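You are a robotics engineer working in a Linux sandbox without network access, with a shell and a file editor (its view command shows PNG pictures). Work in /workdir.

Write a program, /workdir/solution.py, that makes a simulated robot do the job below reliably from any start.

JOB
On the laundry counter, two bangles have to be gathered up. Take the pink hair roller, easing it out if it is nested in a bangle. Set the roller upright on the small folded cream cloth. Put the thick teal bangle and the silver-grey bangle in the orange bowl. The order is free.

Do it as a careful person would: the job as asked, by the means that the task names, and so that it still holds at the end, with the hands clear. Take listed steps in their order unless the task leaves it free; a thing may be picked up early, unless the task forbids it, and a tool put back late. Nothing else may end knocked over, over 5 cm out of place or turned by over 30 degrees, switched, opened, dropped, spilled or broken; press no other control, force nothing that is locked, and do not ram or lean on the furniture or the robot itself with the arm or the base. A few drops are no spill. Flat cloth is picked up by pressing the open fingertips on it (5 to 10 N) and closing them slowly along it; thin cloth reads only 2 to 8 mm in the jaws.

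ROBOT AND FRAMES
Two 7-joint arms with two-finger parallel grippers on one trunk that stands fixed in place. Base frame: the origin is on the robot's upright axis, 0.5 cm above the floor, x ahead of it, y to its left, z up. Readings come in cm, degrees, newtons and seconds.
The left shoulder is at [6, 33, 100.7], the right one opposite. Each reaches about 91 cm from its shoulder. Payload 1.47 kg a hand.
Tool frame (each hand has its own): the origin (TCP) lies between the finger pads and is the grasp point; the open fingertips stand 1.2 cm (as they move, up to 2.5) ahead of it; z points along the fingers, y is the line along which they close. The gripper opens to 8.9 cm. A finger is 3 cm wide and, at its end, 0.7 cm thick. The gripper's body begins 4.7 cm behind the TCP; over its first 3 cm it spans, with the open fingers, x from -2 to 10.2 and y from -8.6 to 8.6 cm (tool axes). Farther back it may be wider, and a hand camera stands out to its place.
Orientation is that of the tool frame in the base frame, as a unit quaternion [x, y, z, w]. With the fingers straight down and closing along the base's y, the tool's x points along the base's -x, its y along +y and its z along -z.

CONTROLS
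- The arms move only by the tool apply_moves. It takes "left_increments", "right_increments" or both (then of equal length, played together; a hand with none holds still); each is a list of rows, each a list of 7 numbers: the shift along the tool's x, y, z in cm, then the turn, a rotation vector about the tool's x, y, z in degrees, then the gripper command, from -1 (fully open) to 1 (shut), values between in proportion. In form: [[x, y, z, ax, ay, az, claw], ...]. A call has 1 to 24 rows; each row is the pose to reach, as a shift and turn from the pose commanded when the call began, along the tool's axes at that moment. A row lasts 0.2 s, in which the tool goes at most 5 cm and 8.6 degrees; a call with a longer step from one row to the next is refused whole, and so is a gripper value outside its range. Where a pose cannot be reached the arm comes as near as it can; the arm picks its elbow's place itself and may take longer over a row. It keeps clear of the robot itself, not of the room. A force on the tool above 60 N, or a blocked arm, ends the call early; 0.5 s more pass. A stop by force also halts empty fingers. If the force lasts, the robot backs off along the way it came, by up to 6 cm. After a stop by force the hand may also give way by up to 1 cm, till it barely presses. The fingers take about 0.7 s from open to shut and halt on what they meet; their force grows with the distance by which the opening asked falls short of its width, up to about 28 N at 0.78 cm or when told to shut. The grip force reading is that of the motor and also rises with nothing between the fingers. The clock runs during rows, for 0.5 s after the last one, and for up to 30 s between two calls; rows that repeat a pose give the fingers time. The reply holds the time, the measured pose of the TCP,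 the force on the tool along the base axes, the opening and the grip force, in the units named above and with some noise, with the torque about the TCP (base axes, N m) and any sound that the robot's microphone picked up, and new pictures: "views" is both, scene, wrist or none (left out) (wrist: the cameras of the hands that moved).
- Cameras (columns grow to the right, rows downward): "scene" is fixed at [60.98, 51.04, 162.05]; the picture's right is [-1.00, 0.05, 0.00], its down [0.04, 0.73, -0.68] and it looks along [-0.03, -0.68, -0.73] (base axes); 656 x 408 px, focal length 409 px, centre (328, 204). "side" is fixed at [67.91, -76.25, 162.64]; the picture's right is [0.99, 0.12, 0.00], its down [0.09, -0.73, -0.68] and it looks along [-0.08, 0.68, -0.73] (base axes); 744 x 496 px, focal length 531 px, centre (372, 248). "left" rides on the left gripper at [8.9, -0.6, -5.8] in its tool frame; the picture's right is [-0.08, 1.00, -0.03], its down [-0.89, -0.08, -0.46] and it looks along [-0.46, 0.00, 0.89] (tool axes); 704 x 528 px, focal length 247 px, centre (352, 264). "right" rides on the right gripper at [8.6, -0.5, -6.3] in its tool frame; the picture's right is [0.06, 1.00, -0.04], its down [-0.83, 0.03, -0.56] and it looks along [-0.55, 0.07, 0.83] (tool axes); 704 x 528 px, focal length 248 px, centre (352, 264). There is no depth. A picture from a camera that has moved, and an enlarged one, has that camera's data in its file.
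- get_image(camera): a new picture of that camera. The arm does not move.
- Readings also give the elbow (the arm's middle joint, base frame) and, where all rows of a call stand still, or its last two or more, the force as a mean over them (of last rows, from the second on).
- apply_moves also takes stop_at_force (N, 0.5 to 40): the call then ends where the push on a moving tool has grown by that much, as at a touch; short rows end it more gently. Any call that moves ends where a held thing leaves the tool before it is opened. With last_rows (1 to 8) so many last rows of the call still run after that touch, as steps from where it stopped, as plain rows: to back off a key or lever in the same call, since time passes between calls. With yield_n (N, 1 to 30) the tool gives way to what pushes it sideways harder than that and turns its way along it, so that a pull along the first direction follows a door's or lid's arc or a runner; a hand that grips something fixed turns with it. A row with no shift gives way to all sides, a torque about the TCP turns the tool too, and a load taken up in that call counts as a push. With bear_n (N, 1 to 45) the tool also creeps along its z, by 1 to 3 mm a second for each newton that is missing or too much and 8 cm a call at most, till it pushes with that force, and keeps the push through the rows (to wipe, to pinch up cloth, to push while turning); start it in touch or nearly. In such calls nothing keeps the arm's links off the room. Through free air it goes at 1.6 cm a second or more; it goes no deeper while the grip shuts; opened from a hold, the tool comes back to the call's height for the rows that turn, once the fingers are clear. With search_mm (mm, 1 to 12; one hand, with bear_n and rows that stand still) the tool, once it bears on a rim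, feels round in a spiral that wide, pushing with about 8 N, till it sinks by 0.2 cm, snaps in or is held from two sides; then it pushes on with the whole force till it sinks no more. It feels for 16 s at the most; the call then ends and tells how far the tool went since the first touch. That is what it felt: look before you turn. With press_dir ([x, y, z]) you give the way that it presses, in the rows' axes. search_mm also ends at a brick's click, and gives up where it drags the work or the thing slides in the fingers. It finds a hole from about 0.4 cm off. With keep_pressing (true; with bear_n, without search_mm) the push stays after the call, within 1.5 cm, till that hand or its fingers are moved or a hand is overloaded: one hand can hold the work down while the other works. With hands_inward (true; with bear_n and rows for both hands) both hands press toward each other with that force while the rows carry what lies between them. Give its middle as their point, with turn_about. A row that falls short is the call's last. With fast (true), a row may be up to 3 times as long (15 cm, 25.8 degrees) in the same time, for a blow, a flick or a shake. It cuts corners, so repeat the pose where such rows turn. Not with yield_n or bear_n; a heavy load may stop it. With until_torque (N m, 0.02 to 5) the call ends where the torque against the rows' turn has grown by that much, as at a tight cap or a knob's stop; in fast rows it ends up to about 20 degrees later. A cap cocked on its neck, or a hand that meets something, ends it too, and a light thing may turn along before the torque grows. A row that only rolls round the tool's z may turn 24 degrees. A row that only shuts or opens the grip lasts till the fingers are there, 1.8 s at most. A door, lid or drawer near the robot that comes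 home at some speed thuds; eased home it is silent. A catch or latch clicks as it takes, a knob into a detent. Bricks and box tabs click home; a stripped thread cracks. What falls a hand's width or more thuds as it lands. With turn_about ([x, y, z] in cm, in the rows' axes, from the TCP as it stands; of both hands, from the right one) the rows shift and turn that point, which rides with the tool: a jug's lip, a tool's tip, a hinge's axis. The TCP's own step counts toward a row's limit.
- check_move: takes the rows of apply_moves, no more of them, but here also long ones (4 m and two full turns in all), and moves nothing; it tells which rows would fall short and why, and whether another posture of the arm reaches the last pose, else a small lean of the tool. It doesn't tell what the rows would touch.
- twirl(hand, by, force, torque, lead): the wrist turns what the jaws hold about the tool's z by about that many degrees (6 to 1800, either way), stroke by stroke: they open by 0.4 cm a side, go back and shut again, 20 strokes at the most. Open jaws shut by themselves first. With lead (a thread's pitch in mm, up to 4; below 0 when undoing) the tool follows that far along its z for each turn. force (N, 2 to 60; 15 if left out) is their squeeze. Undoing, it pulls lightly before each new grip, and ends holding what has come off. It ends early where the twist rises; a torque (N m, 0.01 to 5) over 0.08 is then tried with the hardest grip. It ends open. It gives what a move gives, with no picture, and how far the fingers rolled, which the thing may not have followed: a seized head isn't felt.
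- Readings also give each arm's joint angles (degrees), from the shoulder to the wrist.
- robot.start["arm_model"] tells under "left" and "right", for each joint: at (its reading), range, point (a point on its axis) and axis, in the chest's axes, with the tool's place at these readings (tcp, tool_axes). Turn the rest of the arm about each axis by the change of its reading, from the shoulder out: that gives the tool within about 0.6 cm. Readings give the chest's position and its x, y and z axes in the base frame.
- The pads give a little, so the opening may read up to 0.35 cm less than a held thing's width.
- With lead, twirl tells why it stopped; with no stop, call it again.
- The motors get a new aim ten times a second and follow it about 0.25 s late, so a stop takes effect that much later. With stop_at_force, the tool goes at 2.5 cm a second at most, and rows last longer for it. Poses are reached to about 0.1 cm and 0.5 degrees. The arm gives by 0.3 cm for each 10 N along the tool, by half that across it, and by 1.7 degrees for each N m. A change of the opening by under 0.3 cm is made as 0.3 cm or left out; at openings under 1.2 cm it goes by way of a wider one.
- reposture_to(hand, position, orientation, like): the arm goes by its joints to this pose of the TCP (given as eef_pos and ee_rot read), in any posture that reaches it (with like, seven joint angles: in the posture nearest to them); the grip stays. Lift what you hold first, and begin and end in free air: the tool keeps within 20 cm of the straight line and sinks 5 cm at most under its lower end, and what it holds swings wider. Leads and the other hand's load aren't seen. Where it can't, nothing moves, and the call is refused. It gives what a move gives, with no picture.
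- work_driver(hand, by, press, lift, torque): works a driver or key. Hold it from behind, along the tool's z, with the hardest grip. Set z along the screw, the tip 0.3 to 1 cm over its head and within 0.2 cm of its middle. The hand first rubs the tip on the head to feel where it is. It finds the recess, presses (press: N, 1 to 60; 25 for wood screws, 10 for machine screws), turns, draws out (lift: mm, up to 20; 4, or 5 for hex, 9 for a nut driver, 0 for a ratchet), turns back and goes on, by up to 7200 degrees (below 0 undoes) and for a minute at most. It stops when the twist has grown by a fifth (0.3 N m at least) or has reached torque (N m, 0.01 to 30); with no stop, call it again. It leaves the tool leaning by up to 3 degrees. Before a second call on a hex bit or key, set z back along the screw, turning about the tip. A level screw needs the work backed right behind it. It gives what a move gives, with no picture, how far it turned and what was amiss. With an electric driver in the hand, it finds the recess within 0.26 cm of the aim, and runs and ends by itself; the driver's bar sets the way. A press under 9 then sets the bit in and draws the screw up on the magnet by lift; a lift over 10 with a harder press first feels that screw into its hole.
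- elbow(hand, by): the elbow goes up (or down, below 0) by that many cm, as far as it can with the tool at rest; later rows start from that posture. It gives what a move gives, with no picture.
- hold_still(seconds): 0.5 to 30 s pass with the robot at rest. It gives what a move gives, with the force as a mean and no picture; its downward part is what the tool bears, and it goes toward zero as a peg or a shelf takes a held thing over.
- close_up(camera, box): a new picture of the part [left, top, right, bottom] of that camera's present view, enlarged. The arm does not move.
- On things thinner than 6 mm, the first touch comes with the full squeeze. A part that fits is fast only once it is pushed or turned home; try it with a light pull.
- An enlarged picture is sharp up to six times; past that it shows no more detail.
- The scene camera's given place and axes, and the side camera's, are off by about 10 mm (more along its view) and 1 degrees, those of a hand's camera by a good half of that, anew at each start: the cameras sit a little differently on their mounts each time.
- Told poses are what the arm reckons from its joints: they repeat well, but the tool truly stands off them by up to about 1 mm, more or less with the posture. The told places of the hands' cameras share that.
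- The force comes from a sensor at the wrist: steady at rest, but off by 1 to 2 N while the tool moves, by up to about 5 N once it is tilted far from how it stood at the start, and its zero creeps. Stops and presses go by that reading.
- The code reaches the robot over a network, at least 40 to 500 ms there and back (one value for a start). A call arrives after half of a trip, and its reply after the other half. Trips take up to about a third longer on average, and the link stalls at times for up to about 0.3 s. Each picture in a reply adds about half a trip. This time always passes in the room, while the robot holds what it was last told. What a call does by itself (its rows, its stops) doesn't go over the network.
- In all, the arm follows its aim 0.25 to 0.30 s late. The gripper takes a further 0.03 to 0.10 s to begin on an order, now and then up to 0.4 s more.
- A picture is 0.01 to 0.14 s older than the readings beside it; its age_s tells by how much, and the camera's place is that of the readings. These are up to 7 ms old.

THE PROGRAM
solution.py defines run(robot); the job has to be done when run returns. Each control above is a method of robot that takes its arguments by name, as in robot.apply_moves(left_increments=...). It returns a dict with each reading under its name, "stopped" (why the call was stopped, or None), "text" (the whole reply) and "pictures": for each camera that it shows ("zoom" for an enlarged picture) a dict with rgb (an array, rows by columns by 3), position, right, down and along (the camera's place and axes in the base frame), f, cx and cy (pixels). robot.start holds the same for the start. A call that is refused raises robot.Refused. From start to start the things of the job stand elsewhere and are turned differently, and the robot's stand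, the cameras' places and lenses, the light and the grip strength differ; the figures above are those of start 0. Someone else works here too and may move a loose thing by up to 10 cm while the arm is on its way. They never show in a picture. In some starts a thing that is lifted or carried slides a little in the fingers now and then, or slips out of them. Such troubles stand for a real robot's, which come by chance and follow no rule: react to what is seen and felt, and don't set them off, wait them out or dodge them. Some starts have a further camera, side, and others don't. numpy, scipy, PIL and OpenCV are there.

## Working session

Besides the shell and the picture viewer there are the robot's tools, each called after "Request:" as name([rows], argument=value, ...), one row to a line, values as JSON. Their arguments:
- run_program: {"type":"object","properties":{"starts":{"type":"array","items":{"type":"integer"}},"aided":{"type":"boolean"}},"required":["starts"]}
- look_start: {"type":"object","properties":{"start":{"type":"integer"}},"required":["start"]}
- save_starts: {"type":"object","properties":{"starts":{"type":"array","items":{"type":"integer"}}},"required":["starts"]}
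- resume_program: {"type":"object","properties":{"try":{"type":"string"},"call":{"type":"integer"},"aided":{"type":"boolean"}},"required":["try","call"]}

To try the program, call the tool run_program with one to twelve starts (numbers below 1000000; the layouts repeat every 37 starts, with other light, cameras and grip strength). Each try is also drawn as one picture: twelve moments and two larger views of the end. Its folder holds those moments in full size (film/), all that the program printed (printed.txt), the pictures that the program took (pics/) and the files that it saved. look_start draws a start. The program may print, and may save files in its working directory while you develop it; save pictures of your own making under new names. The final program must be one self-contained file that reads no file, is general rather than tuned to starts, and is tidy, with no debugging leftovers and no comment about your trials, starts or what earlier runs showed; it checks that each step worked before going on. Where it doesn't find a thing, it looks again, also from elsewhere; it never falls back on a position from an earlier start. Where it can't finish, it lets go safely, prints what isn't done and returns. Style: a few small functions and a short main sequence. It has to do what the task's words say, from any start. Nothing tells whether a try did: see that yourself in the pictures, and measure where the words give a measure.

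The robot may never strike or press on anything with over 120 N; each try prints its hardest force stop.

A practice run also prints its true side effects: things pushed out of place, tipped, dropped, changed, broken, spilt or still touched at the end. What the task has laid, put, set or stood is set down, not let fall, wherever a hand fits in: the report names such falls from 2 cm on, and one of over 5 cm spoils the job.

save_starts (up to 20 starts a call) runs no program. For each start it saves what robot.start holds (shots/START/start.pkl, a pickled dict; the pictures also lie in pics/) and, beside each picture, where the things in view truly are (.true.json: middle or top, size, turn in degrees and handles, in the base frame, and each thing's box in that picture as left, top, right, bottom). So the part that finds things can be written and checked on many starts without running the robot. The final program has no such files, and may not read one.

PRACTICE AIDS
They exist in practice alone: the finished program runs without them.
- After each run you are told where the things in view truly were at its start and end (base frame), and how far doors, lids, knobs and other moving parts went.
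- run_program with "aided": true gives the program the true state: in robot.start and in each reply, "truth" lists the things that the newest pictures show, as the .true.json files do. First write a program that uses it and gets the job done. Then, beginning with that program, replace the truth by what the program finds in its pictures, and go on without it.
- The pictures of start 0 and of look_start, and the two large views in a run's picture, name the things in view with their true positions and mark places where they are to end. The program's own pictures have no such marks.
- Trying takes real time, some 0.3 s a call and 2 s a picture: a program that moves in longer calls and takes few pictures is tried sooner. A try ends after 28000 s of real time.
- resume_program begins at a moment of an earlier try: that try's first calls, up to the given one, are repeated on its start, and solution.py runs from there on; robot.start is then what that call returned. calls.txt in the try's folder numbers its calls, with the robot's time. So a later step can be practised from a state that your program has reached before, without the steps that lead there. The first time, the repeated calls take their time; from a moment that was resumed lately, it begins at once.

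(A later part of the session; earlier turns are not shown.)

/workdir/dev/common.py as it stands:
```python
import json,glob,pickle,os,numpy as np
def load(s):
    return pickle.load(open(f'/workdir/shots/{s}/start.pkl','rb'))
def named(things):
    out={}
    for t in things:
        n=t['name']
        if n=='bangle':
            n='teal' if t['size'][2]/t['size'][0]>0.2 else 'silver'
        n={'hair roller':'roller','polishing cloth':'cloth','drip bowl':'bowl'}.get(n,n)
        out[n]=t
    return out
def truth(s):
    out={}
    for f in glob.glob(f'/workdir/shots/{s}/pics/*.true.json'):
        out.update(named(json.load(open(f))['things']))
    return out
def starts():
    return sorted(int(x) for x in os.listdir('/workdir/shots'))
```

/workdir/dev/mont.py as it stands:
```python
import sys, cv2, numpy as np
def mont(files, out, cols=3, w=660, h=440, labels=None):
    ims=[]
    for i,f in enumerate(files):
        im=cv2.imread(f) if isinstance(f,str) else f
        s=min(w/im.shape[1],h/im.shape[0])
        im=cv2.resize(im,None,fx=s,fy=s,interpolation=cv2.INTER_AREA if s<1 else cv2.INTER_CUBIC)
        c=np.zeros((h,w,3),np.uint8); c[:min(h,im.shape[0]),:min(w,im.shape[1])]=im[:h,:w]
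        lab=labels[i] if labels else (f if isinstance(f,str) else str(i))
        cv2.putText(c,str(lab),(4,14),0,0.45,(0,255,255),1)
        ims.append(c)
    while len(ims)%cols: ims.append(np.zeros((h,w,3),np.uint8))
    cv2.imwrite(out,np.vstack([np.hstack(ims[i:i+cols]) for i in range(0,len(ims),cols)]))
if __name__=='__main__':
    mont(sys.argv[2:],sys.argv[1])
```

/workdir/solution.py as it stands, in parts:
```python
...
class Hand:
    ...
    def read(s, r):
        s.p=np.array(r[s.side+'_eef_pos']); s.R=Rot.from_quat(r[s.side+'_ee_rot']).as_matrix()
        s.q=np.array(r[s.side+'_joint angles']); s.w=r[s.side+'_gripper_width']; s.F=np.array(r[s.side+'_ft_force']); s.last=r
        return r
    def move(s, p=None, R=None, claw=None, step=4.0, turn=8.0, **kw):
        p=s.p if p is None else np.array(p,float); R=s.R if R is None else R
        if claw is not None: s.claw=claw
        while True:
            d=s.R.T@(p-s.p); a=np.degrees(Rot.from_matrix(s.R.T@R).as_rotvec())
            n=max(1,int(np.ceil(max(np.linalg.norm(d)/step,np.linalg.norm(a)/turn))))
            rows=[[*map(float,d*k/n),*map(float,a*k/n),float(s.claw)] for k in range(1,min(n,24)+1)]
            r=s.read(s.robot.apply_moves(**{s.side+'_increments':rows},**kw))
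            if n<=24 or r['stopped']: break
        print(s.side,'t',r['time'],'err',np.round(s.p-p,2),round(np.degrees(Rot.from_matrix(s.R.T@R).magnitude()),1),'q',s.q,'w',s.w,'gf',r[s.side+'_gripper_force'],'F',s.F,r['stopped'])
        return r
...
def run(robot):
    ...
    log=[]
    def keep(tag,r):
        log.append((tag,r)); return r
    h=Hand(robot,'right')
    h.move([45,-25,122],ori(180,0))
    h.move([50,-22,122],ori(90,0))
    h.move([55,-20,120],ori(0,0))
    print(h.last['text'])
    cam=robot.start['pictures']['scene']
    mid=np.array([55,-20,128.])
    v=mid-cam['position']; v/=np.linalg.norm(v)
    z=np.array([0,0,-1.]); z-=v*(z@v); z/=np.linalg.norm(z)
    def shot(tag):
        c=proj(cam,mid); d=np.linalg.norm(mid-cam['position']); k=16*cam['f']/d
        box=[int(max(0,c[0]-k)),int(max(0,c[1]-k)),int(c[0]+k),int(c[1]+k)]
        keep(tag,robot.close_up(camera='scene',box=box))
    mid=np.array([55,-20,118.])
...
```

```bash
cd /workdir/dev; df -h /workdir | tail -1; cat > motion.py <<'E'
import itertools
from types import SimpleNamespace as Thing

import cv2
import numpy as np
from scipy import ndimage
from scipy.optimize import least_squares
from scipy.spatial.transform import Rotation

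UP = np.array([0.0, 0.0, 1.0])
ARM_LENGTH = 64.5
WRIST_BACK, WRIST_ASIDE = 24.7, 7.6
PAD_HALF, PAD_THICK, FULL_OPEN = 1.55, 0.7, 8.9


class Trouble(Exception):
    pass


def orient(yaw, tilt, roll=0.0):
    return (Rotation.from_euler("ZYX", [yaw, -tilt, 180], degrees=True)
            * Rotation.from_euler("z", roll, degrees=True)).as_matrix()


def tip_ahead(opening):
    return np.sqrt(5.5 ** 2 - (opening / 2 - 0.9) ** 2) - 3.0


def edges(x, y, z):
    axes = [np.linspace(a, b, int((b - a) / 1.2) + 2) for a, b in (x, y, z)]
    points = np.array(list(itertools.product(*axes)))
    return points[sum(np.isin(points[:, i], axes[i][[0, -1]]).astype(int) for i in range(3)) > 1]


def hand_parts(opening):
    half, tip = opening / 2, tip_ahead(opening)
    knuckle = np.interp(opening, [0, 5, FULL_OPEN], [5.5, 7.5, 8.7]), -3.9 - 0.35 * opening
    finger = [edges((-PAD_HALF, PAD_HALF), (half, half + PAD_THICK), (tip - 4.2, tip)),
              edges((-0.85, 0.85), (half + PAD_THICK, half + 1.4), (tip - 4.5, tip - 0.8)),
              np.vstack([np.linspace([x, half + 2, tip - 4.5], [x / 2, *knuckle], 5) for x in (-1.4, 1.4)]
                        + [np.linspace([x, *knuckle], [x, 5.2, knuckle[1] - 2.2], 4) for x in (-0.7, 0.7)])]
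    outline = [(1, 0), (1, 0.5), (0.85, 0.92), (0.5, 1)]
    body = [(a * x * (1.85 - 0.13 * z), b * y * (4.6 if z > -5 else 5.2), z)
            for z in np.arange(-4.8, -16, -1.0) for x, y in outline for a in (1, -1) for b in (1, -1)]
    return (finger + [part * [1, -1, 1] for part in finger]
            + [np.array(body), edges((7.5, 11.5), (-2, 2), (-10.2, -6)), edges((-5.6, -3.2), (-1.6, 1.6), (-12.1, -8.4))])


class Hand:
    def __init__(self, robot, side):
        self.robot, self.side, self.sign = robot, side, 1 if side == "left" else -1
        start = robot.start
        self.shoulder = np.add(start["chest position"], start["arm_model"][side]["point"][1])
        self.asked = FULL_OPEN
        self.note(start)

    def note(self, reply):
        self.at = np.array(reply[self.side + "_eef_pos"])
        self.axes = Rotation.from_quat(reply[self.side + "_ee_rot"]).as_matrix()
        self.opening = reply[self.side + "_gripper_width"]
        s = self.side  #DBG
        print("   ", s[0], "t", reply["time"], self.at, "w", self.opening, "gf", reply[s + "_gripper_force"], "F", reply[s + "_ft_force"], "q", np.round(reply[s + "_joint angles"]).astype(int), "el", np.round(reply[s + "_elbow"]).astype(int), reply["stopped"] or "", {k: v for k, v in reply.items() if not k.startswith(("left_", "right_", "chest", "t", "pictures", "stopped", "arm_model", "left joints", "right joints"))} or "")  #DBG
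        return reply["stopped"]

    def bearing(self, point):
        return np.degrees(np.arctan2(point[1] - self.shoulder[1], point[0] - self.shoulder[0]))

    def stretch(self, at, axes):
        arm = at - WRIST_BACK * axes[:, 2] - self.shoulder
        along = arm @ axes[:, 2]
        return np.hypot(along, np.sqrt((arm ** 2).sum(-1) - along ** 2) - WRIST_ASIDE)

    def play(self, rows, **options):
        return self.note(self.robot.apply_moves(**{self.side + "_increments": np.asarray(rows).tolist()}, **options))

    def glide(self, at, axes=None, step=3.0, **options):
        axes = self.axes if axes is None else axes
        for _ in range(4):
            shift = (at - self.at) @ self.axes
            turn = Rotation.from_matrix(self.axes.T @ axes).as_rotvec(degrees=True)
            count = int(max(np.linalg.norm(shift) / step, np.linalg.norm(turn) / 7.5)) + 1
            stopped = self.play([[*shift * k / count, *turn * k / count, 1 - 2 * self.asked / FULL_OPEN]
                                 for k in range(1, min(count, 24) + 1)], **options)
            if stopped or count <= 24:
                break
        return stopped

    def move(self, at, axes=None, step=3.0):
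        stopped = self.glide(at, axes, step)
        if stopped or np.linalg.norm(at - self.at) > 1.0:
            raise Trouble(f"the {self.side} hand fell short ({stopped or 'out of reach'})")

    def grip(self, opening, rows=4):
        widths = np.linspace(self.opening, opening, rows + 1)[1:].clip(0, FULL_OPEN)
        self.asked = opening
        self.play([[0, 0, 0, 0, 0, 0, 1 - 2 * w / FULL_OPEN] for w in [*widths, widths[-1]]])

    def station(self, bearing, distance, height):
        angle = np.radians(self.sign * bearing)
        return self.shoulder + [distance * np.cos(angle), distance * np.sin(angle), height]
E
cat > aided.py <<'E'
import json, time
LOG = []
TRUE = {}
def named(things):
    out={}
    for t in things:
        n=t['name']
        if n=='bangle':
            n='teal' if t['size'][2]/t['size'][0]>0.2 else 'silver'
        n={'hair roller':'roller','polishing cloth':'cloth','drip bowl':'bowl'}.get(n,n)
        out[n]=t
    return out
JOB=('roller','teal','silver','bowl','cloth')
def look(hand, tag):
    r = hand.robot.get_image(camera=hand.side)
    t = named(r.get('truth', []))
    for k in JOB:
        if k in t and k in TRUE and np.linalg.norm(np.subtract(t[k]['centre'], TRUE[k]['centre'])) > .25: print('      moved', k, TRUE[k]['centre'], '->', t[k]['centre'], 'tilt', t[k]['tilt'], 'in tool', ((t[k]['centre']-hand.at)@hand.axes).round(2))
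    TRUE.update(t)
    p = dict(r['pictures'][hand.side]); p.pop('rgb')
    LOG.append(dict(tag=tag, side=hand.side, at=hand.at.tolist(), axes=hand.axes.tolist(), opening=hand.opening, truth=dict(TRUE), seen=list(t), cam={k: np.asarray(v).tolist() for k, v in p.items()}))
    json.dump(LOG, open('log.json', 'w'))

def world():
    b = TRUE['bowl']; s = b['size'][0] / 16; z = b['foot_top_z'][0]
    w = Thing(z=z, s=s)
    w.bowl = Thing(at=np.array([*b['centre'][:2], z]), foot=5.85 * s, rim=7.85 * s, height=b['size'][2])
    w.teal = Thing(at=np.array(TRUE['teal']['centre']), radius=3.0 * s, tube=.72 * s)
    w.silver = Thing(at=np.array(TRUE['silver']['centre']), radius=2.95 * s, tube=.5 * s)
    w.roller = Thing(at=np.array(TRUE['roller']['centre']), radius=1.6 * s, height=6 * s)
    w.cloth = Thing(at=np.array([*TRUE['cloth']['centre'][:2], TRUE['cloth']['foot_top_z'][1]]))
    return w

def bowl_top(bowl, xy, margin):
    r = np.linalg.norm(xy - bowl.at[:2], axis=-1)
    return bowl.at[2] + np.interp(r, [bowl.foot - .15 - margin, bowl.rim - .15 - margin, bowl.rim + 1.0, bowl.rim + 1.2], [.3, bowl.height + margin, bowl.height + margin, -1])

def ground(w, xy, skip=()):
    g = bowl_top(w.bowl, xy, .4)
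    for k, t in TRUE.items():
        if k in skip or k == 'bowl' or 'foot_top_z' not in t or abs(t['foot_top_z'][0] - w.z) > 3: continue
        a = np.radians(t['yaw']); d = (xy - t['centre'][:2]) @ np.array([[np.cos(a), -np.sin(a)], [np.sin(a), np.cos(a)]])
        g = np.where((np.abs(d) < np.array(t['size'][:2]) / 2 + 1).all(-1), np.maximum(g, t['foot_top_z'][1] + .5), g)
    return g

def way_out(at, axes, height):
    d = UP - axes[:, 2]
    return at + np.multiply.outer(height - at[..., 2], d / d[2])

def clash(w, at, axes, pts, skip):
    P = at + pts @ axes.T
    return max(0, (ground(w, P[:, :2], skip) - P[:, 2]).max())

def pinch_pose(w, ring, axes, side):
    tilt = np.arccos(-axes[2, 2]) + 1e-6
    ahead = np.cross(UP, axes[:, 1]) * 1.0
    near = -ring.tube * np.tan(tilt)
    far = min(ring.tube / np.tan(tilt), near + 2 * PAD_HALF / np.cos(tilt))
    corner = ring.at - UP * ring.tube - side * ring.radius * axes[:, 1] - ahead * (near + far) / 2
    return corner - axes @ [-PAD_HALF, 0, tip_ahead(2 * ring.tube)]

def plan_pinch(w, hand, name):
    ring = getattr(w, name); best = None
    pts = np.vstack(hand_parts(2 * ring.radius - PAD_THICK))
    for tilt, turn, side in itertools.product((0, 10, 20, 30, 40), range(-90, 91, 15), (1, -1)):
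        axes = orient(hand.bearing(ring.at) + turn, tilt)
        at = pinch_pose(w, ring, axes, side)
        top = way_out(at + 2.5 * UP, axes, w.z + 14)
        if max(hand.stretch(p, axes) for p in (at, at + 2.5 * UP, top)) > ARM_LENGTH - .5: continue
        cost = (tilt / 20) ** 2 + abs(turn) / 200 + 3 * max(clash(w, p, axes, pts, (name,)) for p in (at, (at + top) / 2, top))
        if best is None or cost < best.cost: best = Thing(cost=cost, at=at, axes=axes, top=top, info=(tilt, turn, side))
    if best:
        a = np.linspace(0, 2 * np.pi, 16, endpoint=False)
        best.load = (ring.at + ring.radius * np.c_[np.cos(a), np.sin(a), 0 * a] - best.at) @ best.axes
    return best

def plan_lay(w, hand, ring, load):
    best = None; bowl = w.bowl
    pts = np.vstack(hand_parts(2 * ring.tube + .8))
    yaw = hand.bearing(bowl.at)
    spots = bowl.at + np.array(list(itertools.product(np.arange(-7, 3, .5), np.arange(-3, 3.1, .5), [0]))) @ orient(yaw, 0).T
    for tilt, turn, roll in itertools.product(range(0, 56, 4), (-20, 0, 20), (-90, -60, -30, -15, 0, 15, 30, 60, 90)):
        axes = orient(yaw + turn, tilt, roll)
        at = spots[hand.stretch(spots + 7 * UP, axes) < ARM_LENGTH + 1]
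        if not len(at): continue
        H, G = pts @ axes.T, load @ axes.T
        hand_z = (bowl_top(bowl, at[:, None, :2] + H[:, :2], .45) - H[:, 2]).max(1)
        ring_z = (bowl_top(bowl, at[:, None, :2] + G[:, :2], ring.tube + .2) + ring.tube - G[:, 2]).max(1)
        at[:, 2] = np.maximum(hand_z, ring_z)
        top = way_out(at, axes, bowl.at[2] + bowl.height + 1.5 + ring.tube - G[:, 2].min())
        floor = bowl.at[2] + .3 + ring.tube
        mid, low = at[:, 2] + G[:, 2].mean() - floor, at[:, 2] + G[:, 2].min() - floor
        cost = mid + .5 * low + abs(roll) / 300 + 100 * (np.maximum(hand.stretch(at, axes), hand.stretch(top, axes)) > ARM_LENGTH)
        i = cost.argmin()
        if best is None or cost[i] < best.cost:
            c = cost[i] + max(clash(w, p, axes, pts, ('teal', 'silver')) for p in (at[i], (at[i] + top[i]) / 2, top[i]))
            if best is None or c < best.cost: best = Thing(cost=c, at=at[i], axes=axes, top=top[i], spare=at[i, 2] - hand_z[i], info=(tilt, turn, roll, mid[i].round(1), low[i].round(1)))
    return best if best and best.cost < 50 else None

def plan_roller(w, hand):
    roller = w.roller; best = None
    pts = np.vstack(hand_parts(6.0))
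    for tilt in (20, 30, 35, 40, 45):
        ends = []
        for foot, skip in ((roller.at - UP * roller.height / 2, ('roller', 'teal')), (w.cloth.at, ('cloth', 'roller'))):
            b = None
            for turn in range(-90, 91, 15):
                axes = orient(hand.bearing(foot) + turn, tilt)
                at = foot + UP * (roller.height - .7) - np.cross(UP, axes[:, 1]) * .6 * np.sin(np.radians(tilt))
                top = way_out(at + 2.5 * UP, axes, w.z + 16.5)
                if max(hand.stretch(p, axes) for p in (at, at + 2.5 * UP, top)) > ARM_LENGTH: continue
                cost = abs(turn) / 200 + 3 * max(clash(w, p, axes, pts, skip) for p in (at, (at + top) / 2, top))
                if b is None or cost < b.cost: b = Thing(cost=cost, at=at, axes=axes, top=top, info=(tilt, turn))
            ends.append(b)
        if all(ends):
            cost = ends[0].cost + ends[1].cost + abs(tilt - 28) / 20 + max(hand.stretch(e.at, e.axes) for e in ends) / 100
            if best is None or cost < best.cost: best = Thing(cost=cost, hand=hand, pick=ends[0], put=ends[1])
    return best

def park(hand):
    if not hand.parked:
        b = hand.bearing(hand.at)
        hand.move(hand.station(hand.sign * b, 42, 22), orient(b, 20), 4.5)
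        hand.move(hand.station(65, 36, 22), orient(hand.sign * 65, 10), 4.5)
    hand.parked = True

def go(hands, hand, plan):
    for h in hands:
        if h is not hand: park(h)
    if hand.parked:
        b = hand.bearing(plan.top)
        hand.move(hand.station(hand.sign * b, 42, max(plan.top[2] - hand.shoulder[2], 5)), orient(b, 20), 4.5)
    hand.parked = False
    hand.move(plan.top, plan.axes)

def survey(hand):
    for b, tilt, roll, d, h in ((20, 45, -20, 48, 22), (8, 30, 30, 48, 18), (-5, 50, 0, 50, 24), (-18, 30, -40, 48, 18), (-30, 45, -10, 50, 22)):
        hand.move(hand.station(b, d, h), orient(hand.sign * b, tilt, -hand.sign * roll if b > 10 else hand.sign * roll), 4.5)
        look(hand, 'survey')
    hand.parked = False
    park(hand)

def run(robot):
    np.set_printoptions(suppress=True, precision=2, linewidth=200, legacy='1.25')
    TRUE.update(named(robot.start['truth']))
    hands = [Hand(robot, 'left'), Hand(robot, 'right')]
    for hand in sorted(hands, key=lambda h: -h.sign * h.at[1]):
        hand.move(hand.station(10, 34, 24), orient(180 + hand.sign * 0 - 30, 0), 4.5)
        hand.note(robot.reposture_to(hand=hand.side, position=hand.station(65, 36, 22).tolist(), orientation=Rotation.from_matrix(orient(hand.sign * 65, 10)).as_quat().tolist(), like=[-65, 0, 0, 70, 0, 100, 0]))
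        hand.parked = True
    for hand in hands: survey(hand)
    w = world()
    plan = min(filter(None, (plan_roller(w, h) for h in hands)), key=lambda p: p.cost); hand = plan.hand
    hand.asked = 6.0
    for k in range(3):
        print('roller', hand.side, plan.cost, plan.pick.info, plan.put.info)
        go(hands, hand, plan.pick); look(hand, 'roller'); w = world(); old, plan = plan, plan_roller(w, hand)
        if np.linalg.norm(old.pick.at - plan.pick.at) < 1: break
    p = plan.pick
    hand.move(p.at + 4.5 * UP - (p.at - p.top) * [.2, .2, 0], p.axes); look(hand, 'roller_near'); hand.move(p.at, p.axes, 1); hand.grip(0, 6)
    hand.move(p.at + 2.5 * UP, p.axes, .5); hand.move(p.top, p.axes, 2); look(hand, 'roller_held')
    for k in range(3):
        go(hands, hand, plan.put); look(hand, 'cloth'); w.cloth = world().cloth; old, plan = plan, plan_roller(w, hand)
        if np.linalg.norm(old.put.at - plan.put.at) < 1: break
    p = plan.put
    hand.move(p.at + 2.5 * UP, p.axes, 2); print('put', p.at); hand.glide(p.at - .8 * UP, p.axes, .15, stop_at_force=3)
    hand.grip(6, 6); hand.move(hand.at + 3 * UP, p.axes, 1); hand.move(p.top, p.axes); look(hand, 'roller_done')
    for name in ('teal', 'silver'):
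        for k in range(3):
            w = world(); ring = getattr(w, name); opts = []; t0 = time.process_time()
            for h in hands:
                g = plan_pinch(w, h, name); l = g and plan_lay(w, h, ring, g.load)
                if l: opts.append((g.cost + l.cost, h, g, l)); print(name, h.side, round(g.cost, 2), g.info, round(l.cost, 2), l.info, round(time.process_time() - t0, 1))
            _, hand, g, l = min(opts, key=lambda o: o[0])
            hand.asked = 2 * ring.radius - PAD_THICK
            go(hands, hand, g); look(hand, name)
            if np.linalg.norm(getattr(world(), name).at - ring.at) < .2: break
        grow = (tip_ahead(2 * ring.tube) - tip_ahead(hand.opening)) * g.axes[:, 2]
        hand.move(g.at + 2.0 * UP, g.axes, 2); look(hand, name + '_near'); print('pinch', g.at, 'touch expected', g.at[2] + grow[2])
        hand.glide(g.at - 1.3 * UP, g.axes, .15, stop_at_force=3)
        hand.move(hand.at + UP * (.1 - grow[2]), g.axes); hand.grip(0, 6)
        hand.move(g.at + 2.5 * UP, g.axes, .7); hand.move(g.top, g.axes, 2); look(hand, name + '_held'); print('      load planned', g.load.mean(0))
        for k in range(3):
            go(hands, hand, l); look(hand, 'bowl')
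            if np.linalg.norm(world().bowl.at - w.bowl.at) < .2: break
            w = world(); l = plan_lay(w, hand, ring, g.load)
        hand.move(way_out(l.at, l.axes, l.at[2] + 3), l.axes, 1.5); print('lay', l.at, l.spare)
        hand.glide(way_out(l.at, l.axes, l.at[2] - min(l.spare, .3)), l.axes, .15, stop_at_force=3)
        look(hand, name + '_low')
        hand.grip(2 * ring.tube + .8, 3); hand.move(way_out(l.at, l.axes, hand.at[2] + 3), l.axes, .7); hand.move(l.top, l.axes, 2); look(hand, name + '_done')
    park(hand)
E
cat motion.py aided.py > ../solution.py; python3 -c "
from motion import *
R=orient(0,20); print(R, np.cross(UP,R[:,1]))
from common import *
for s in starts(): d=load(s); print(s, np.round(d['left_eef_pos']), np.round(d['left_joint angles']), np.round(d['right_eef_pos']),np.round(d['right_joint angles']))
" | awk 'NR<5 || NR%3==0'
```

```text
/dev/vda        252G  1.7G   80G   2% /
[[ 9.39692621e-01 -4.18853874e-17  3.42020143e-01]
 [ 0.00000000e+00 -1.00000000e+00 -1.22464680e-16]
 [ 3.42020143e-01  1.15079156e-16 -9.39692621e-01]] [ 1.00000000e+00 -4.18853874e-17  0.00000000e+00]
0 [ 32.  -1. 123.] [  49.   -1.    3.   73.    0.  108. -128.] [ 31. -24. 115.] [  63.  -44.  -23.  119.  -16.  102. -138.]
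2 [ 32.   5. 123.] [  58.  -11.   -8.   85.   -2.  106. -131.] [ 25. -19. 130.] [  57.  -27.  -11.   83.   -6.  124. -136.]
5 [ 35.  18. 112.] [  68.  -33.  -27.  119.  -15.   92. -136.] [ 38. -11. 114.] [  53.  -16.  -15.  104.   -4.   92. -141.]
8 [ 31.   7. 123.] [  43.  -13.    3.   86.    1.  107. -135.] [ 33. -63. 118.] [-53. -11.   4.  92.   1.  98. 131.]
11 [ 37.  13. 123.] [  50.  -13.  -13.   85.   -3.  108. -144.] [ 30. -12. 126.] [  44.  -18.   -2.   85.   -0.  113. -138.]
14 [ 38.   9. 121.] [  35.   -8.    2.   85.    0.  103. -143.] [ 31. -24. 124.] [  67.  -34.  -24.   96.  -15.  116. -139.]
17 [ 30.  11. 129.] [  38.  -12.    4.   74.    1.  119. -138.] [ 37. -13. 122.] [  57.  -15.  -19.   89.   -5.  106. -142.]
20 [ 34.  20. 126.] [  77.  -27.  -31.   88.  -15.  115. -137.] [ 38.  -8. 121.] [  34.   -6.    3.   82.    0.  104. -142.]
23 [ 35.  17. 117.] [  71.  -28.  -28.  106.  -13.   99. -136.] [ 30. -11. 126.] [  44.  -18.   -1.   85.   -0.  112. -137.]
26 [ 36.  16. 122.] [  62.  -21.  -22.   94.   -8.  106. -141.] [ 37. -13. 118.] [  58.  -19.  -19.  101.   -6.   98. -141.]
29 [ 32.   0. 126.] [  37.    1.   15.   66.   -0.  113. -128.] [ 29. -26. 127.] [  79.  -38.  -26.   90.  -19.  123. -133.]
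32 [ 36.  16. 124.] [  69.  -20.  -27.   86.  -10.  111. -140.] [ 34. -20. 125.] [  67.  -27.  -25.   91.  -12.  113. -140.]
35 [ 39.   7. 122.] [  33.   -4.    5.   79.    0.  105. -141.] [ 29. -27. 130.] [  75.  -33.  -25.   81.  -17.  128. -137.]
38 [ 31.   9. 130.] [  38.   -8.    5.   67.    1.  121. -137.] [ 34. -20. 127.] [  80.  -25.  -32.   83.  -15.  118. -137.]
```

```bash
cd /workdir/dev; sed -i '/hand.move(hand.station(10, 34, 24)/d' aided.py; cat motion.py aided.py > ../solution.py
```

```text
(no output)
```

Request:
run_program(starts=[0], aided=true)

```text
start 0: the program crashed; ended at 82 s after 44 calls; force stops 0; side effects: none; picture: runs/004_start0/film.png
truly, at the start (base frame, cm): hair roller middle [72.5, -38.5, 86.8], turned -171.0 degrees; polishing cloth middle [65.2, 13.9, 84.5], turned -89.0 degrees; bangle middle [72.5, -38.5, 84.6], turned -171.0 degrees; drip bowl middle [87.6, -28.5, 88.3], turned 8.0 degrees; bangle middle [58.7, -41.9, 84.4], turned 110.0 degrees
truly, at the end (base frame, cm): hair roller middle [65.2, 13.9, 88.0], turned -129.0 degrees; polishing cloth middle [65.2, 14.0, 84.5], turned -89.0 degrees; bangle middle [72.5, -38.5, 84.6], turned -171.0 degrees; drip bowl middle [87.6, -28.5, 88.3], turned 8.0 degrees; bangle middle [58.7, -41.9, 84.4], turned 110.0 degrees; flannel middle [74.5, 35.5, 84.2], its own corners [[88.6, 47.1, 84.2], [63.8, 49.7, 84.2], [60.8, 24.7, 84.2], [85.6, 22.0, 84.2]], 100% lying open; pair of sports socks middle [100.2, 19.9, 86.4], turned -99.0 degrees
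truly, parts that move: hand steamer steam switch slides from 0 (shut) to 13 (open) mm: 0 at the start, 0 to 0 on the way, 0 at the end; stain spray trigger turns from 0 (shut) to 20 (open) degrees: -0 at the start, -0 to -0 on the way, -0 at the end
28  18 134  12  53 -10] el [ -2 -28 129]  
    r t 51.3 [ 69.82 -38.27 100.44] w 6.01 gf 0.1 F [-0.2, -0.1, -0.2] q [-25  14  22 107  -9  31   6] el [ 17 -36 128]  
    r t 53.5 [ 71.63 -38.41  93.42] w 6.01 gf 0.1 F [-0.2, 0.0, 0.0] q [-21  22  18 107 -15  22  10] el [ 21 -37 126]  
    r t 55.7 [ 72.28 -38.51  88.99] w 6.01 gf 0.0 F [-0.3, 0.1, 0.1] q [-21  27  16 107 -20  17  15] el [ 23 -38 124]  
    r t 58.7 [ 72.27 -38.52  89.02] w 3.0 gf 24.4 F [-0.4, -0.2, 0.2] q [-21  27  16 107 -20  17  15] el [ 23 -38 124]  
    r t 61.3 [ 72.2  -38.48  91.38] w 3.0 gf 24.4 F [-0.5, -0.2, -0.4] q [-22  25  19 106 -18  21  12] el [ 22 -38 125]  
    r t 63.2 [ 69.79 -38.21 100.39] w 3.0 gf 24.1 F [-0.5, -0.2, -0.6] q [-26  14  23 107 -10  31   7] el [ 17 -36 128]  
      moved roller [72.5, -38.5, 86.8] -> [70.0, -38.3, 98.2] tilt 0 in tool [-0.91  0.07  2.01]
    r t 68.0 [ 63.39  12.39 100.36] w 3.0 gf 24.3 F [0.1, 0.2, -0.4] q [ 14  35  34  80 -28  42  16] el [ 25 -25 122]  
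      moved roller [70.0, -38.3, 98.2] -> [63.6, 12.5, 98.2] tilt 0 in tool [-0.88  0.04  1.99]
    r t 70.2 [64.96 13.69 92.63] w 3.0 gf 24.5 F [-0.5, 0.0, -0.3] q [ 17  43  30  79 -32  34  18] el [ 28 -24 119]  
put [64.96 13.71 90.14]
    r t 75.0 [64.96 13.74 90.16] w 3.0 gf 24.3 F [-0.1, 0.1, 0.3] q [ 18  45  28  79 -32  32  18] el [ 28 -23 118] stopped in row 20 (right hand): the force on the tool changed by as much as was asked; the commanded pose now lies on the row's line, as far along as the tool got 
    r t 78.4 [64.95 13.72 90.17] w 5.96 gf 0.2 F [-0.1, 0.0, -0.3] q [ 18  45  28  79 -32  32  19] el [ 28 -23 118]  
    r t 80.0 [64.96 13.71 93.2 ] w 5.96 gf 0.1 F [-0.4, -0.2, -0.3] q [ 17  43  29  78 -31  35  17] el [ 28 -24 119]  
    r t 81.6 [ 63.29  12.41 100.3 ] w 5.96 gf 0.0 F [0.0, 0.2, -0.2] q [ 14  35  33  80 -27  42  14] el [ 25 -25 122]  
      moved roller [63.6, 12.5, 98.2] -> [65.2, 13.9, 88.0] tilt 0 in tool [-4.07  0.01 11.86]
solution.py:155: RuntimeWarning: invalid value encountered in arccos
  tilt = np.arccos(-axes[2, 2]) + 1e-6
Traceback (most recent call last):
  File "solution.py", line 273, in run
    _, hand, g, l = min(opts, key=lambda o: o[0])
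                    ~~~^^^^^^^^^^^^^^^^^^^^^^^^^^
ValueError: min() iterable argument is empty
```

```bash
cd /workdir/dev; sed -i 's/tilt = np.arccos(-axes\[2, 2\]) + 1e-6/tilt = np.arcsin(abs(axes[2, 0])) + 1e-6/' aided.py; sed -i 's/^    park(hand)\n$//' aided.py
python3 - <<'E'
s=open('aided.py').read()
s=s.replace("def run(robot):","""def run(robot):
    import sys, traceback
    out = sys.stdout; sys.stdout = open('trace.txt', 'w', buffering=1)
    try: job(robot)
    except Exception: traceback.print_exc(-1, file=out)

def job(robot):""")
open('aided.py','w').write(s)
s=open('motion.py').read()
s=s.replace('reply["stopped"] or "", {k','(reply["stopped"] or "")[:110], {k')
open('motion.py','w').write(s)
E
cat motion.py aided.py > ../solution.py; head -20 ../runs/004_start0/printed.txt | cut -c1-200
```

```text
    l t 0.0 [ 32.06  -0.53 123.33] w 8.88 gf 0.0 F [0.0, 0.0, 0.0] q [  49   -1    3   73    0  108 -128] el [  9  29 130]  
    r t 0.0 [ 30.75 -24.16 114.97] w 8.88 gf 0.1 F [0.0, 0.0, 0.0] q [  63  -44  -23  119  -16  102 -138] el [  0 -49 125]  
    r t 3.6 [ 21.19 -65.65 122.66] w 8.88 gf 0.0 F [-0.4, 0.3, -0.1] q [-67 -24   1  99   1  95   0] el [  3 -27 130]  
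    l t 7.2 [ 21.17  65.65 122.72] w 8.88 gf 0.0 F [-0.2, -0.2, 0.5] q [-63 -24  -2  99  -1  95   1] el [  3  27 130]  
    l t 10.8 [ 51.12  49.39 122.64] w 8.88 gf 0.1 F [0.3, -0.5, -0.6] q [-37 -30  13 122  12  43 -28] el [ -1  26 129]  
    l t 13.7 [ 53.47  39.67 118.63] w 8.88 gf 0.1 F [0.1, -0.4, -0.3] q [-29 -22  16 113  10  58 -37] el [  1  29 130]  
    l t 15.8 [ 55.77  28.61 124.59] w 8.88 gf 0.0 F [0.3, -0.3, -0.6] q [-26 -30  24 119  24  40 -17] el [ -2  27 128]  
    l t 18.2 [ 51.61  18.25 118.68] w 8.88 gf 0.0 F [0.0, 0.0, -0.7] q [-31 -28  36 112  25  62  22] el [ -1  25 129]  
    l t 20.8 [ 49.27   8.   122.74] w 8.88 gf 0.1 F [-0.1, 0.2, -0.9] q [-15 -31  33 117  32  47 -12] el [ -4  27 128]  
    l t 23.7 [ 42.48  11.87 122.67] w 8.88 gf 0.1 F [0.1, -0.1, -0.2] q [-15 -26  30 101  19  83 -15] el [ -2  28 129]  
    l t 27.2 [ 21.02  65.64 122.74] w 8.88 gf 0.1 F [-0.3, -1.0, 0.5] q [-48 -25 -11  99  -6  95   5] el [  0  28 130]  
    r t 30.0 [ 51.   -49.17 122.67] w 8.88 gf 0.2 F [-0.6, -0.1, -0.4] q [-40 -30  15 122  15  43 -31] el [ -1 -25 129]  
    r t 32.1 [ 53.47 -39.6  118.73] w 8.88 gf 0.1 F [-0.4, 0.1, -0.2] q [-33 -22  19 113  12  58 -38] el [  1 -28 130]  
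    r t 34.1 [ 55.9  -28.69 124.64] w 8.88 gf 0.1 F [-0.4, -0.4, -0.2] q [-30 -30  27 119  27  41 -19] el [ -2 -26 128]  
    r t 36.4 [ 51.58 -18.2  118.71] w 8.88 gf 0.1 F [0.0, -0.1, -0.1] q [-36 -30  39 112  29  63  20] el [ -1 -24 128]  
    r t 38.9 [ 49.3   -7.95 122.82] w 8.88 gf 0.1 F [-0.2, 0.5, 0.0] q [-19 -32  36 117  36  49 -15] el [ -4 -26 128]  
    r t 40.9 [ 42.35 -12.03 122.6 ] w 8.88 gf 0.1 F [0.0, 0.2, 0.1] q [-19 -28  32 102  21  83 -17] el [ -3 -27 129]  
    r t 44.3 [ 21.1  -65.58 122.97] w 8.88 gf 0.0 F [-0.1, 0.1, 0.3] q [-52 -24  -9  99  -4  95   4] el [  1 -28 130]  
roller right 0.6673297489662309 (30, 0) (30, 0)
    r t 48.1 [ 47.84 -36.55 105.55] w 6.01 gf 0.0 F [-0.4, 0.1, 0.1] q [-26 -28  18 134  12  53 -10] el [ -2 -28 129]  
```

Request:
run_program(starts=[0,22,3], aided=true)

```text
start 0: the program ran to its end; ended at 165 s after 84 calls; force stops 0; side effects: hand steamer was pushed out of place; picture: runs/005_start0/film.png
truly, at the start (base frame, cm): hair roller middle [72.5, -38.5, 86.8], turned -171.0 degrees; polishing cloth middle [65.2, 13.9, 84.5], turned -89.0 degrees; bangle middle [72.5, -38.5, 84.6], turned -171.0 degrees; drip bowl middle [87.6, -28.5, 88.3], turned 8.0 degrees; bangle middle [58.7, -41.9, 84.4], turned 110.0 degrees
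truly, at the end (base frame, cm): hair roller middle [65.2, 13.8, 88.0], turned -128.0 degrees; polishing cloth middle [65.2, 14.0, 84.5], turned -90.0 degrees; bangle middle [88.2, -27.8, 85.0], turned -117.0 degrees; drip bowl middle [87.6, -28.5, 88.3], turned 8.0 degrees; bangle middle [87.8, -30.5, 85.7], turned 140.0 degrees
truly, parts that move: hand steamer steam switch slides from 0 (shut) to 13 (open) mm: 0 at the start, 0 to 0 on the way, 0 at the end; stain spray trigger turns from 0 (shut) to 20 (open) degrees: -0 at the start, -0 to -0 on the way, -0 at the end

start 22: the program ran to its end; ended at 161 s after 87 calls; force stops 0; side effects: none; picture: runs/005_start22/film.png
truly, at the start (base frame, cm): hair roller middle [67.2, 19.8, 86.6], turned -105.0 degrees; polishing cloth middle [87.0, 21.7, 84.3], turned -2.0 degrees; bangle middle [67.2, 19.8, 84.4], turned -105.0 degrees; drip bowl middle [90.1, -6.3, 88.1], turned 170.0 degrees; bangle middle [68.2, -34.4, 84.2], turned -40.0 degrees
truly, at the end (base frame, cm): hair roller middle [86.8, 21.6, 87.8], turned -101.0 degrees; polishing cloth middle [87.0, 21.8, 84.3], turned -2.0 degrees; bangle middle [91.0, -5.4, 84.8], turned -146.0 degrees; drip bowl middle [90.1, -6.3, 88.1], turned 170.0 degrees; bangle middle [91.0, -6.0, 85.9], turned -52.0 degrees
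truly, parts that move: tumble dryer water tank slides from 0 (shut) to 190 (open) mm: 0 at the start, 0 to 0 on the way, 0 at the end; hand steamer steam switch slides from 0 (shut) to 13 (open) mm: 0 at the start, 0 to 0 on the way, 0 at the end; stain spray trigger turns from 0 (shut) to 20 (open) degrees: -0 at the start, -0 to -0 on the way, -0 at the end

start 3: the program ran to its end; ended at 150 s after 84 calls; force stops 0; side effects: none; picture: runs/005_start3/film.png
truly, at the start (base frame, cm): hair roller middle [41.0, 44.2, 97.0], turned -101.0 degrees; polishing cloth middle [18.9, 63.6, 94.4], turned -78.0 degrees; bangle middle [41.3, 44.1, 94.5], turned -110.0 degrees; drip bowl middle [55.8, 59.8, 98.6], turned 40.0 degrees; bangle middle [68.1, 26.7, 94.3], turned -14.0 degrees
truly, at the end (base frame, cm): hair roller middle [18.9, 63.7, 98.2], turned -52.0 degrees; polishing cloth middle [18.9, 63.6, 94.4], turned -78.0 degrees; bangle middle [54.7, 60.9, 94.9], turned -72.0 degrees; drip bowl middle [55.8, 59.8, 98.6], turned 40.0 degrees; bangle middle [55.2, 58.0, 95.8], turned -11.0 degrees; flannel middle [6.9, 93.6, 94.1], its own corners [[5.5, 113.9, 94.1], [-12.8, 93.1, 94.1], [7.9, 74.3, 94.1], [26.3, 95.1, 94.1]], 100% lying open
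truly, parts that move: tumble dryer water tank slides from 0 (shut) to 213 (open) mm: 0 at the start, 0 to 0 on the way, 0 at the end; hand steamer steam switch slides from 0 (shut) to 15 (open) mm: 0 at the start, 0 to 0 on the way, 0 at the end; tumble dryer program dial turns from 0 (shut) to 315 (open) degrees: -0 at the start, -0 to -0 on the way, -0 at the end; tumble dryer power button slides from 0 (shut) to 2 (open) mm: -0 at the start, -0 to -0 on the way, -0 at the end; tumble dryer start button slides from 0 (shut) to 2 (open) mm: -0 at the start, -0 to -0 on the way, -0 at the end; washing machine soap drawer slides from 0 (shut) to 213 (open) mm: 0 at the start, 0 to 0 on the way, 0 at the end; stain spray trigger turns from 0 (shut) to 20 (open) degrees: -0 at the start, -0 to -0 on the way, -0 at the end; washing machine program dial turns from 0 (shut) to 315 (open) degrees: -0 at the start, -0 to -0 on the way, -0 at the end
```

```bash
cd /workdir; sed -n '/^teal/,$p' runs/005_start0/trace.txt | sed 's/ q \[.*el \[[^]]*\]//' | cut -c1-170; echo; sed -n '/^teal/,$p' runs/005_start22/trace.txt | grep -E "^(teal|silver|lay)|moved|stopped|sound" | sed 's/ q \[.*el \[[^]]*\]//' | cut -c1-170
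```

```text
teal right 0.15 (0, -30, -1) 1.45 (28, -20, -30, 1.3, 0.0) 2.2
    r t 90.4 [ 70.66 -40.87  97.74] w 5.0 gf 0.1 F [0.0, 0.2, 0.1]  
    r t 92.6 [ 70.94 -40.92  88.5 ] w 5.0 gf 0.0 F [0.0, -0.1, 0.2]  
pinch [ 70.87 -40.86  86.41] touch expected 86.17362884676913
    r t 97.2 [ 70.89 -40.88  86.23] w 5.0 gf 0.1 F [0.0, 0.0, 0.6] stopped in row 17 (right hand): the force on the tool changed by as much as was asked; the commanded po
    r t 98.2 [ 70.83 -40.89  86.5 ] w 5.0 gf 0.1 F [-0.3, 0.1, -0.6]  
    r t 100.8 [ 70.86 -40.88  86.55] w 1.99 gf 28.2 F [-0.1, 0.1, -0.1]  
    r t 102.5 [ 70.85 -40.83  88.94] w 1.99 gf 27.9 F [-0.1, -0.2, -0.2]  
    r t 104.3 [ 70.86 -40.83  97.84] w 1.99 gf 28.0 F [-0.2, -0.1, -0.9]  
      moved teal [72.5, -38.5, 84.6] -> [72.3, -38.9, 95.9] tilt 0 in tool [ 0.1  -2.42  1.93]
      load planned [-0.   -2.87  1.81]
    r t 107.4 [ 85.37 -29.32  98.54] w 1.99 gf 27.5 F [-0.6, -0.1, 0.0]  
      moved teal [72.3, -38.9, 95.9] -> [85.8, -27.3, 96.2] tilt 28 in tool [-0.08 -2.42  1.97]
    r t 110.0 [ 86.93 -29.76  91.47] w 1.99 gf 28.7 F [-0.6, 0.6, -0.1]  
lay [ 87.68 -30.    88.5 ] 0.09628576014959833
    r t 115.2 [ 87.67 -30.07  88.61] w 1.99 gf 27.8 F [-0.3, 0.2, 1.5]  
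      moved teal [85.8, -27.3, 96.2] -> [88.1, -28.0, 86.3] tilt 28 in tool [-0.04 -2.45  1.96]
    r t 117.8 [ 87.69 -30.08  88.42] w 2.16 gf 0.1 F [-0.4, 0.1, 0.1]  
    r t 119.7 [ 87.02 -29.76  91.41] w 2.16 gf 0.1 F [-0.4, -0.1, -0.2]  
    r t 121.5 [ 85.35 -29.3   98.45] w 2.16 gf 0.1 F [-0.2, 0.3, 0.1]  
      moved teal [88.1, -28.0, 86.3] -> [88.2, -27.9, 85.0] tilt 0 in tool [-2.63 -3.92 12.99]
silver right 0.0 (0, 0, 1) 3.54 (24, 0, 0, 2.7, 1.6) 2.0
    r t 126.7 [ 59.1  -39.15  97.88] w 4.96 gf 0.0 F [0.2, -0.1, 0.4]  
    r t 128.9 [ 59.21 -39.1   88.45] w 4.96 gf 0.1 F [-0.2, -0.1, 0.1]  
pinch [ 59.17 -39.12  86.41] touch expected 86.19004356222351
    r t 133.7 [ 59.13 -39.13  86.24] w 4.96 gf 0.0 F [-0.6, -0.1, 0.5] stopped in row 17 (right hand): the force on the tool changed by as much as was asked; the commande
    r t 134.7 [ 59.16 -39.16  86.55] w 4.96 gf 0.0 F [-0.2, 0.2, 0.0]  
    r t 137.9 [ 59.16 -39.17  86.55] w 1.64 gf 22.1 F [0.0, 0.3, -0.1]  
    r t 139.5 [ 59.17 -39.12  88.93] w 1.64 gf 21.6 F [0.0, 0.1, -0.3]  
    r t 141.3 [ 59.12 -39.07  97.91] w 1.64 gf 21.9 F [0.2, 0.0, 0.1]  
      moved silver [58.7, -41.9, 84.4] -> [58.7, -41.5, 95.8] tilt 1 in tool [0.   2.46 2.11]
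      load planned [-0.    2.82  2.01]
    r t 144.8 [ 84.74 -27.95  97.53] w 1.64 gf 21.8 F [-0.3, 0.2, -0.7]  
      moved silver [58.7, -41.5, 95.8] -> [85.8, -30.5, 95.6] tilt 24 in tool [0.05 2.63 2.11]
    r t 146.8 [ 86.03 -28.22  92.28] w 1.64 gf 21.7 F [-0.6, 0.3, -0.3]  
lay [ 86.57 -28.06  89.25] 0.0
    r t 151.8 [ 86.52 -27.97  89.2 ] w 1.6 gf 22.2 F [-0.3, 0.3, -0.2]  
      moved silver [85.8, -30.5, 95.6] -> [87.5, -30.5, 87.3] tilt 24 in tool [-0.01  2.58  2.08]
    r t 154.7 [ 86.53 -27.98  89.28] w 1.72 gf 0.1 F [-0.4, -0.1, 0.1]  
    r t 156.5 [ 85.93 -28.07  92.27] w 1.72 gf 0.1 F [-0.3, 0.1, -0.1]  
    r t 158.3 [ 84.81 -28.19  97.51] w 1.72 gf 0.1 F [-0.2, 0.0, -0.2]  
      moved silver [87.5, -30.5, 87.3] -> [87.8, -30.5, 85.7] tilt 20 in tool [-2.21  2.43 11.96]
    r t 162.4 [ 48.   -30.57 122.65] w 1.72 gf 0.0 F [-0.3, 0.2, 0.0]  
    r t 165.2 [ 21.13 -65.66 122.7 ] w 1.72 gf 0.1 F [-0.5, 0.4, 0.1]  

teal left 0.0 (0, 0, 1) 9.23 (52, 0, 15, 6.9, 4.6) 0.4
teal right 2.25 (30, 0, 1) 5.61 (52, 0, 15, 4.1, 2.9) 1.2
    r t 96.3 [65.11 21.75 86.46] w 5.0 gf 0.1 F [0.4, -0.2, 0.6] stopped in row 18 (right hand): the force on the tool changed by as much as was asked; the commanded pose
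      moved teal [67.2, 19.8, 84.4] -> [65.1, 18.4, 95.6] tilt 6 in tool [-1.04  2.58  1.98]
      moved teal [65.1, 18.4, 95.6] -> [87.3, -6.4, 95.7] tilt 19 in tool [-1.05  2.63  2.04]
lay [89.19 -3.44 91.41] 0.0
      moved teal [87.3, -6.4, 95.7] -> [90.4, -5.3, 88.7] tilt 18 in tool [-1.08  2.56  2.05]
      moved teal [90.4, -5.3, 88.7] -> [91.0, -5.4, 84.8] tilt 0 in tool [-6.7   4.37 11.71]
silver right 0.0 (0, 0, 1) 6.26 (40, 0, 15, 4.7, 3.0) 0.7
    r t 130.8 [ 68.31 -31.64  86.03] w 4.91 gf 0.2 F [0.0, -0.2, 0.8] stopped in row 17 (right hand): the force on the tool changed by as much as was asked; the commanded
      moved silver [68.2, -34.4, 84.2] -> [68.1, -34.1, 95.7] tilt 0 in tool [-0.03  2.47  2.08]
      moved silver [68.1, -34.1, 95.7] -> [86.3, -7.9, 96.2] tilt 40 in tool [-0.15  2.42  2.15]
lay [87.11 -5.15 91.31] 0.0
      moved silver [86.3, -7.9, 96.2] -> [88.6, -7.1, 89.3] tilt 40 in tool [0.02 2.44 2.07]
      moved silver [88.6, -7.1, 89.3] -> [91.0, -6.0, 85.9] tilt 0 in tool [-2.59  2.83 13.18]
```

View /workdir/runs/005_start0/film.png

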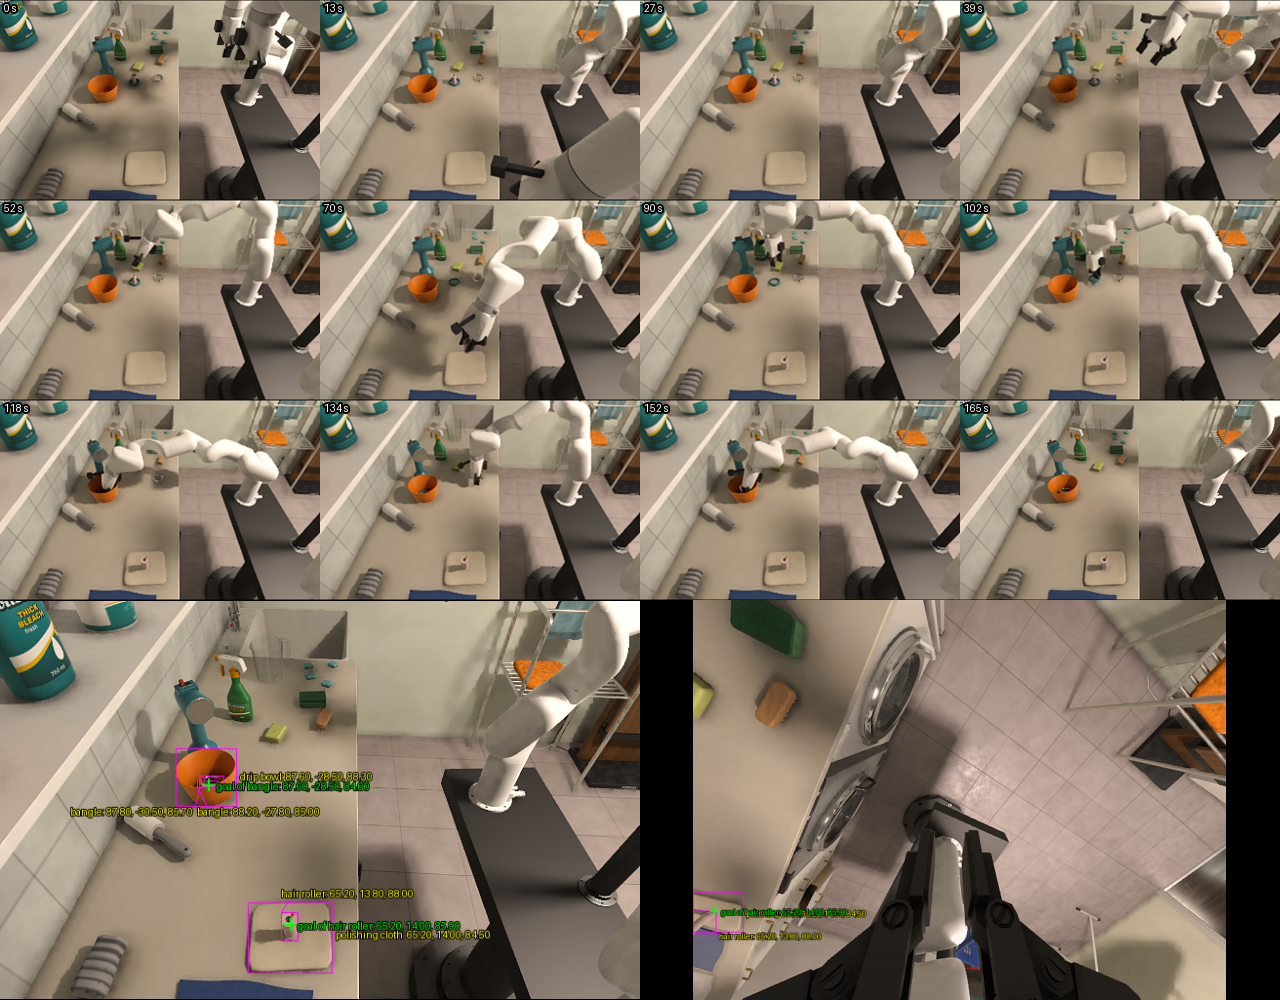

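```bash
cd /workdir/dev; python3 -c "
import json,numpy as np
L=json.load(open('../runs/005_start0/log.json'))
for e in L[8:19]:
    t=e['truth'].get('hand steamer'); print(e['tag'],e['at'],t and (t['centre'],t['yaw'],t['tilt']),[k for k in e['seen'] if k not in('roller','teal','silver','bowl','cloth')])
"; ls ../runs/005_start0/pics | grep png | tr '\n' ' '; python3 - <<'E'
import glob
from mont import mont
f=sorted(glob.glob('../runs/005_start0/pics/*.png'))[4:]
mont(f[:10]+f[15:17],'m1.jpg',4,500,375,labels=range(12))
E
```

```text
survey [51.73, -18.16, 118.76] ([87.6, -44.2, 96.8], -70.0, 0) []
survey [49.27, -8.05, 122.77] ([87.6, -44.2, 96.8], -70.0, 0) []
roller [69.91, -38.29, 100.49] ([87.6, -44.2, 96.8], -70.0, 0) ['hand steamer', 'bar of laundry soap', 'hand steamer steam switch', 'stain brush', 'stain spray', 'stain spray trigger', 'sponge', 'lint roller', 'laundry pod tub']
roller_near [71.62, -38.43, 93.44] ([87.6, -44.2, 96.8], -70.0, 0) ['bar of laundry soap', 'hand steamer', 'hand steamer steam switch', 'stain brush', 'stain spray', 'stain spray trigger', 'sponge', 'lint roller']
roller_held [69.76, -38.2, 100.39] ([87.6, -44.2, 96.8], -70.0, 0) ['hand steamer', 'bar of laundry soap', 'hand steamer steam switch', 'stain brush', 'stain spray', 'stain spray trigger', 'sponge', 'lint roller', 'laundry pod tub']
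cloth [63.45, 12.28, 100.31] ([87.6, -44.2, 96.8], -70.0, 0) ['flannel', 'pair of sports socks']
roller_done [63.32, 12.44, 100.36] ([87.6, -44.2, 96.8], -70.0, 0) ['flannel', 'pair of sports socks']
teal [70.66, -40.87, 97.74] ([87.6, -44.2, 96.8], -70.0, 0) ['bar of laundry soap', 'hand steamer', 'hand steamer steam switch', 'stain spray', 'stain brush', 'stain spray trigger', 'sponge', 'lint roller', 'laundry pod tub']
teal_near [70.94, -40.92, 88.5] ([87.6, -44.2, 96.8], -70.0, 0) ['bar of laundry soap', 'hand steamer', 'stain brush', 'stain spray', 'hand steamer steam switch', 'stain spray trigger', 'sponge', 'lint roller']
teal_held [70.86, -40.83, 97.84] ([87.6, -44.2, 96.8], -70.0, 0) ['bar of laundry soap', 'hand steamer', 'hand steamer steam switch', 'stain spray', 'stain brush', 'stain spray trigger', 'sponge', 'lint roller', 'laundry pod tub']
bowl [85.37, -29.32, 98.54] ([90.3, -39.1, 96.8], -145.0, 1) ['hand steamer', 'hand steamer steam switch', 'lint roller', 'bar of laundry soap', 'stain spray', 'stain spray trigger', 'stain powder tub', 'laundry pod tub', 'stain brush']
000_left.png 000_right.png 000_scene.png 000_side.png 005_left.png 008_left.png 010_left.png 013_left.png 015_left.png 020_right.png 022_right.png 025_right.png 027_right.png 030_right.png 037_right.png 039_right.png 045_right.png 048_right.png 056_right.png 059_right.png 061_right.png 069_right.png 071_right.png 075_right.png 080_right.png 083_right.png 085_right.png 093_right.png 095_right.png 099_right.png 103_right.png 
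```

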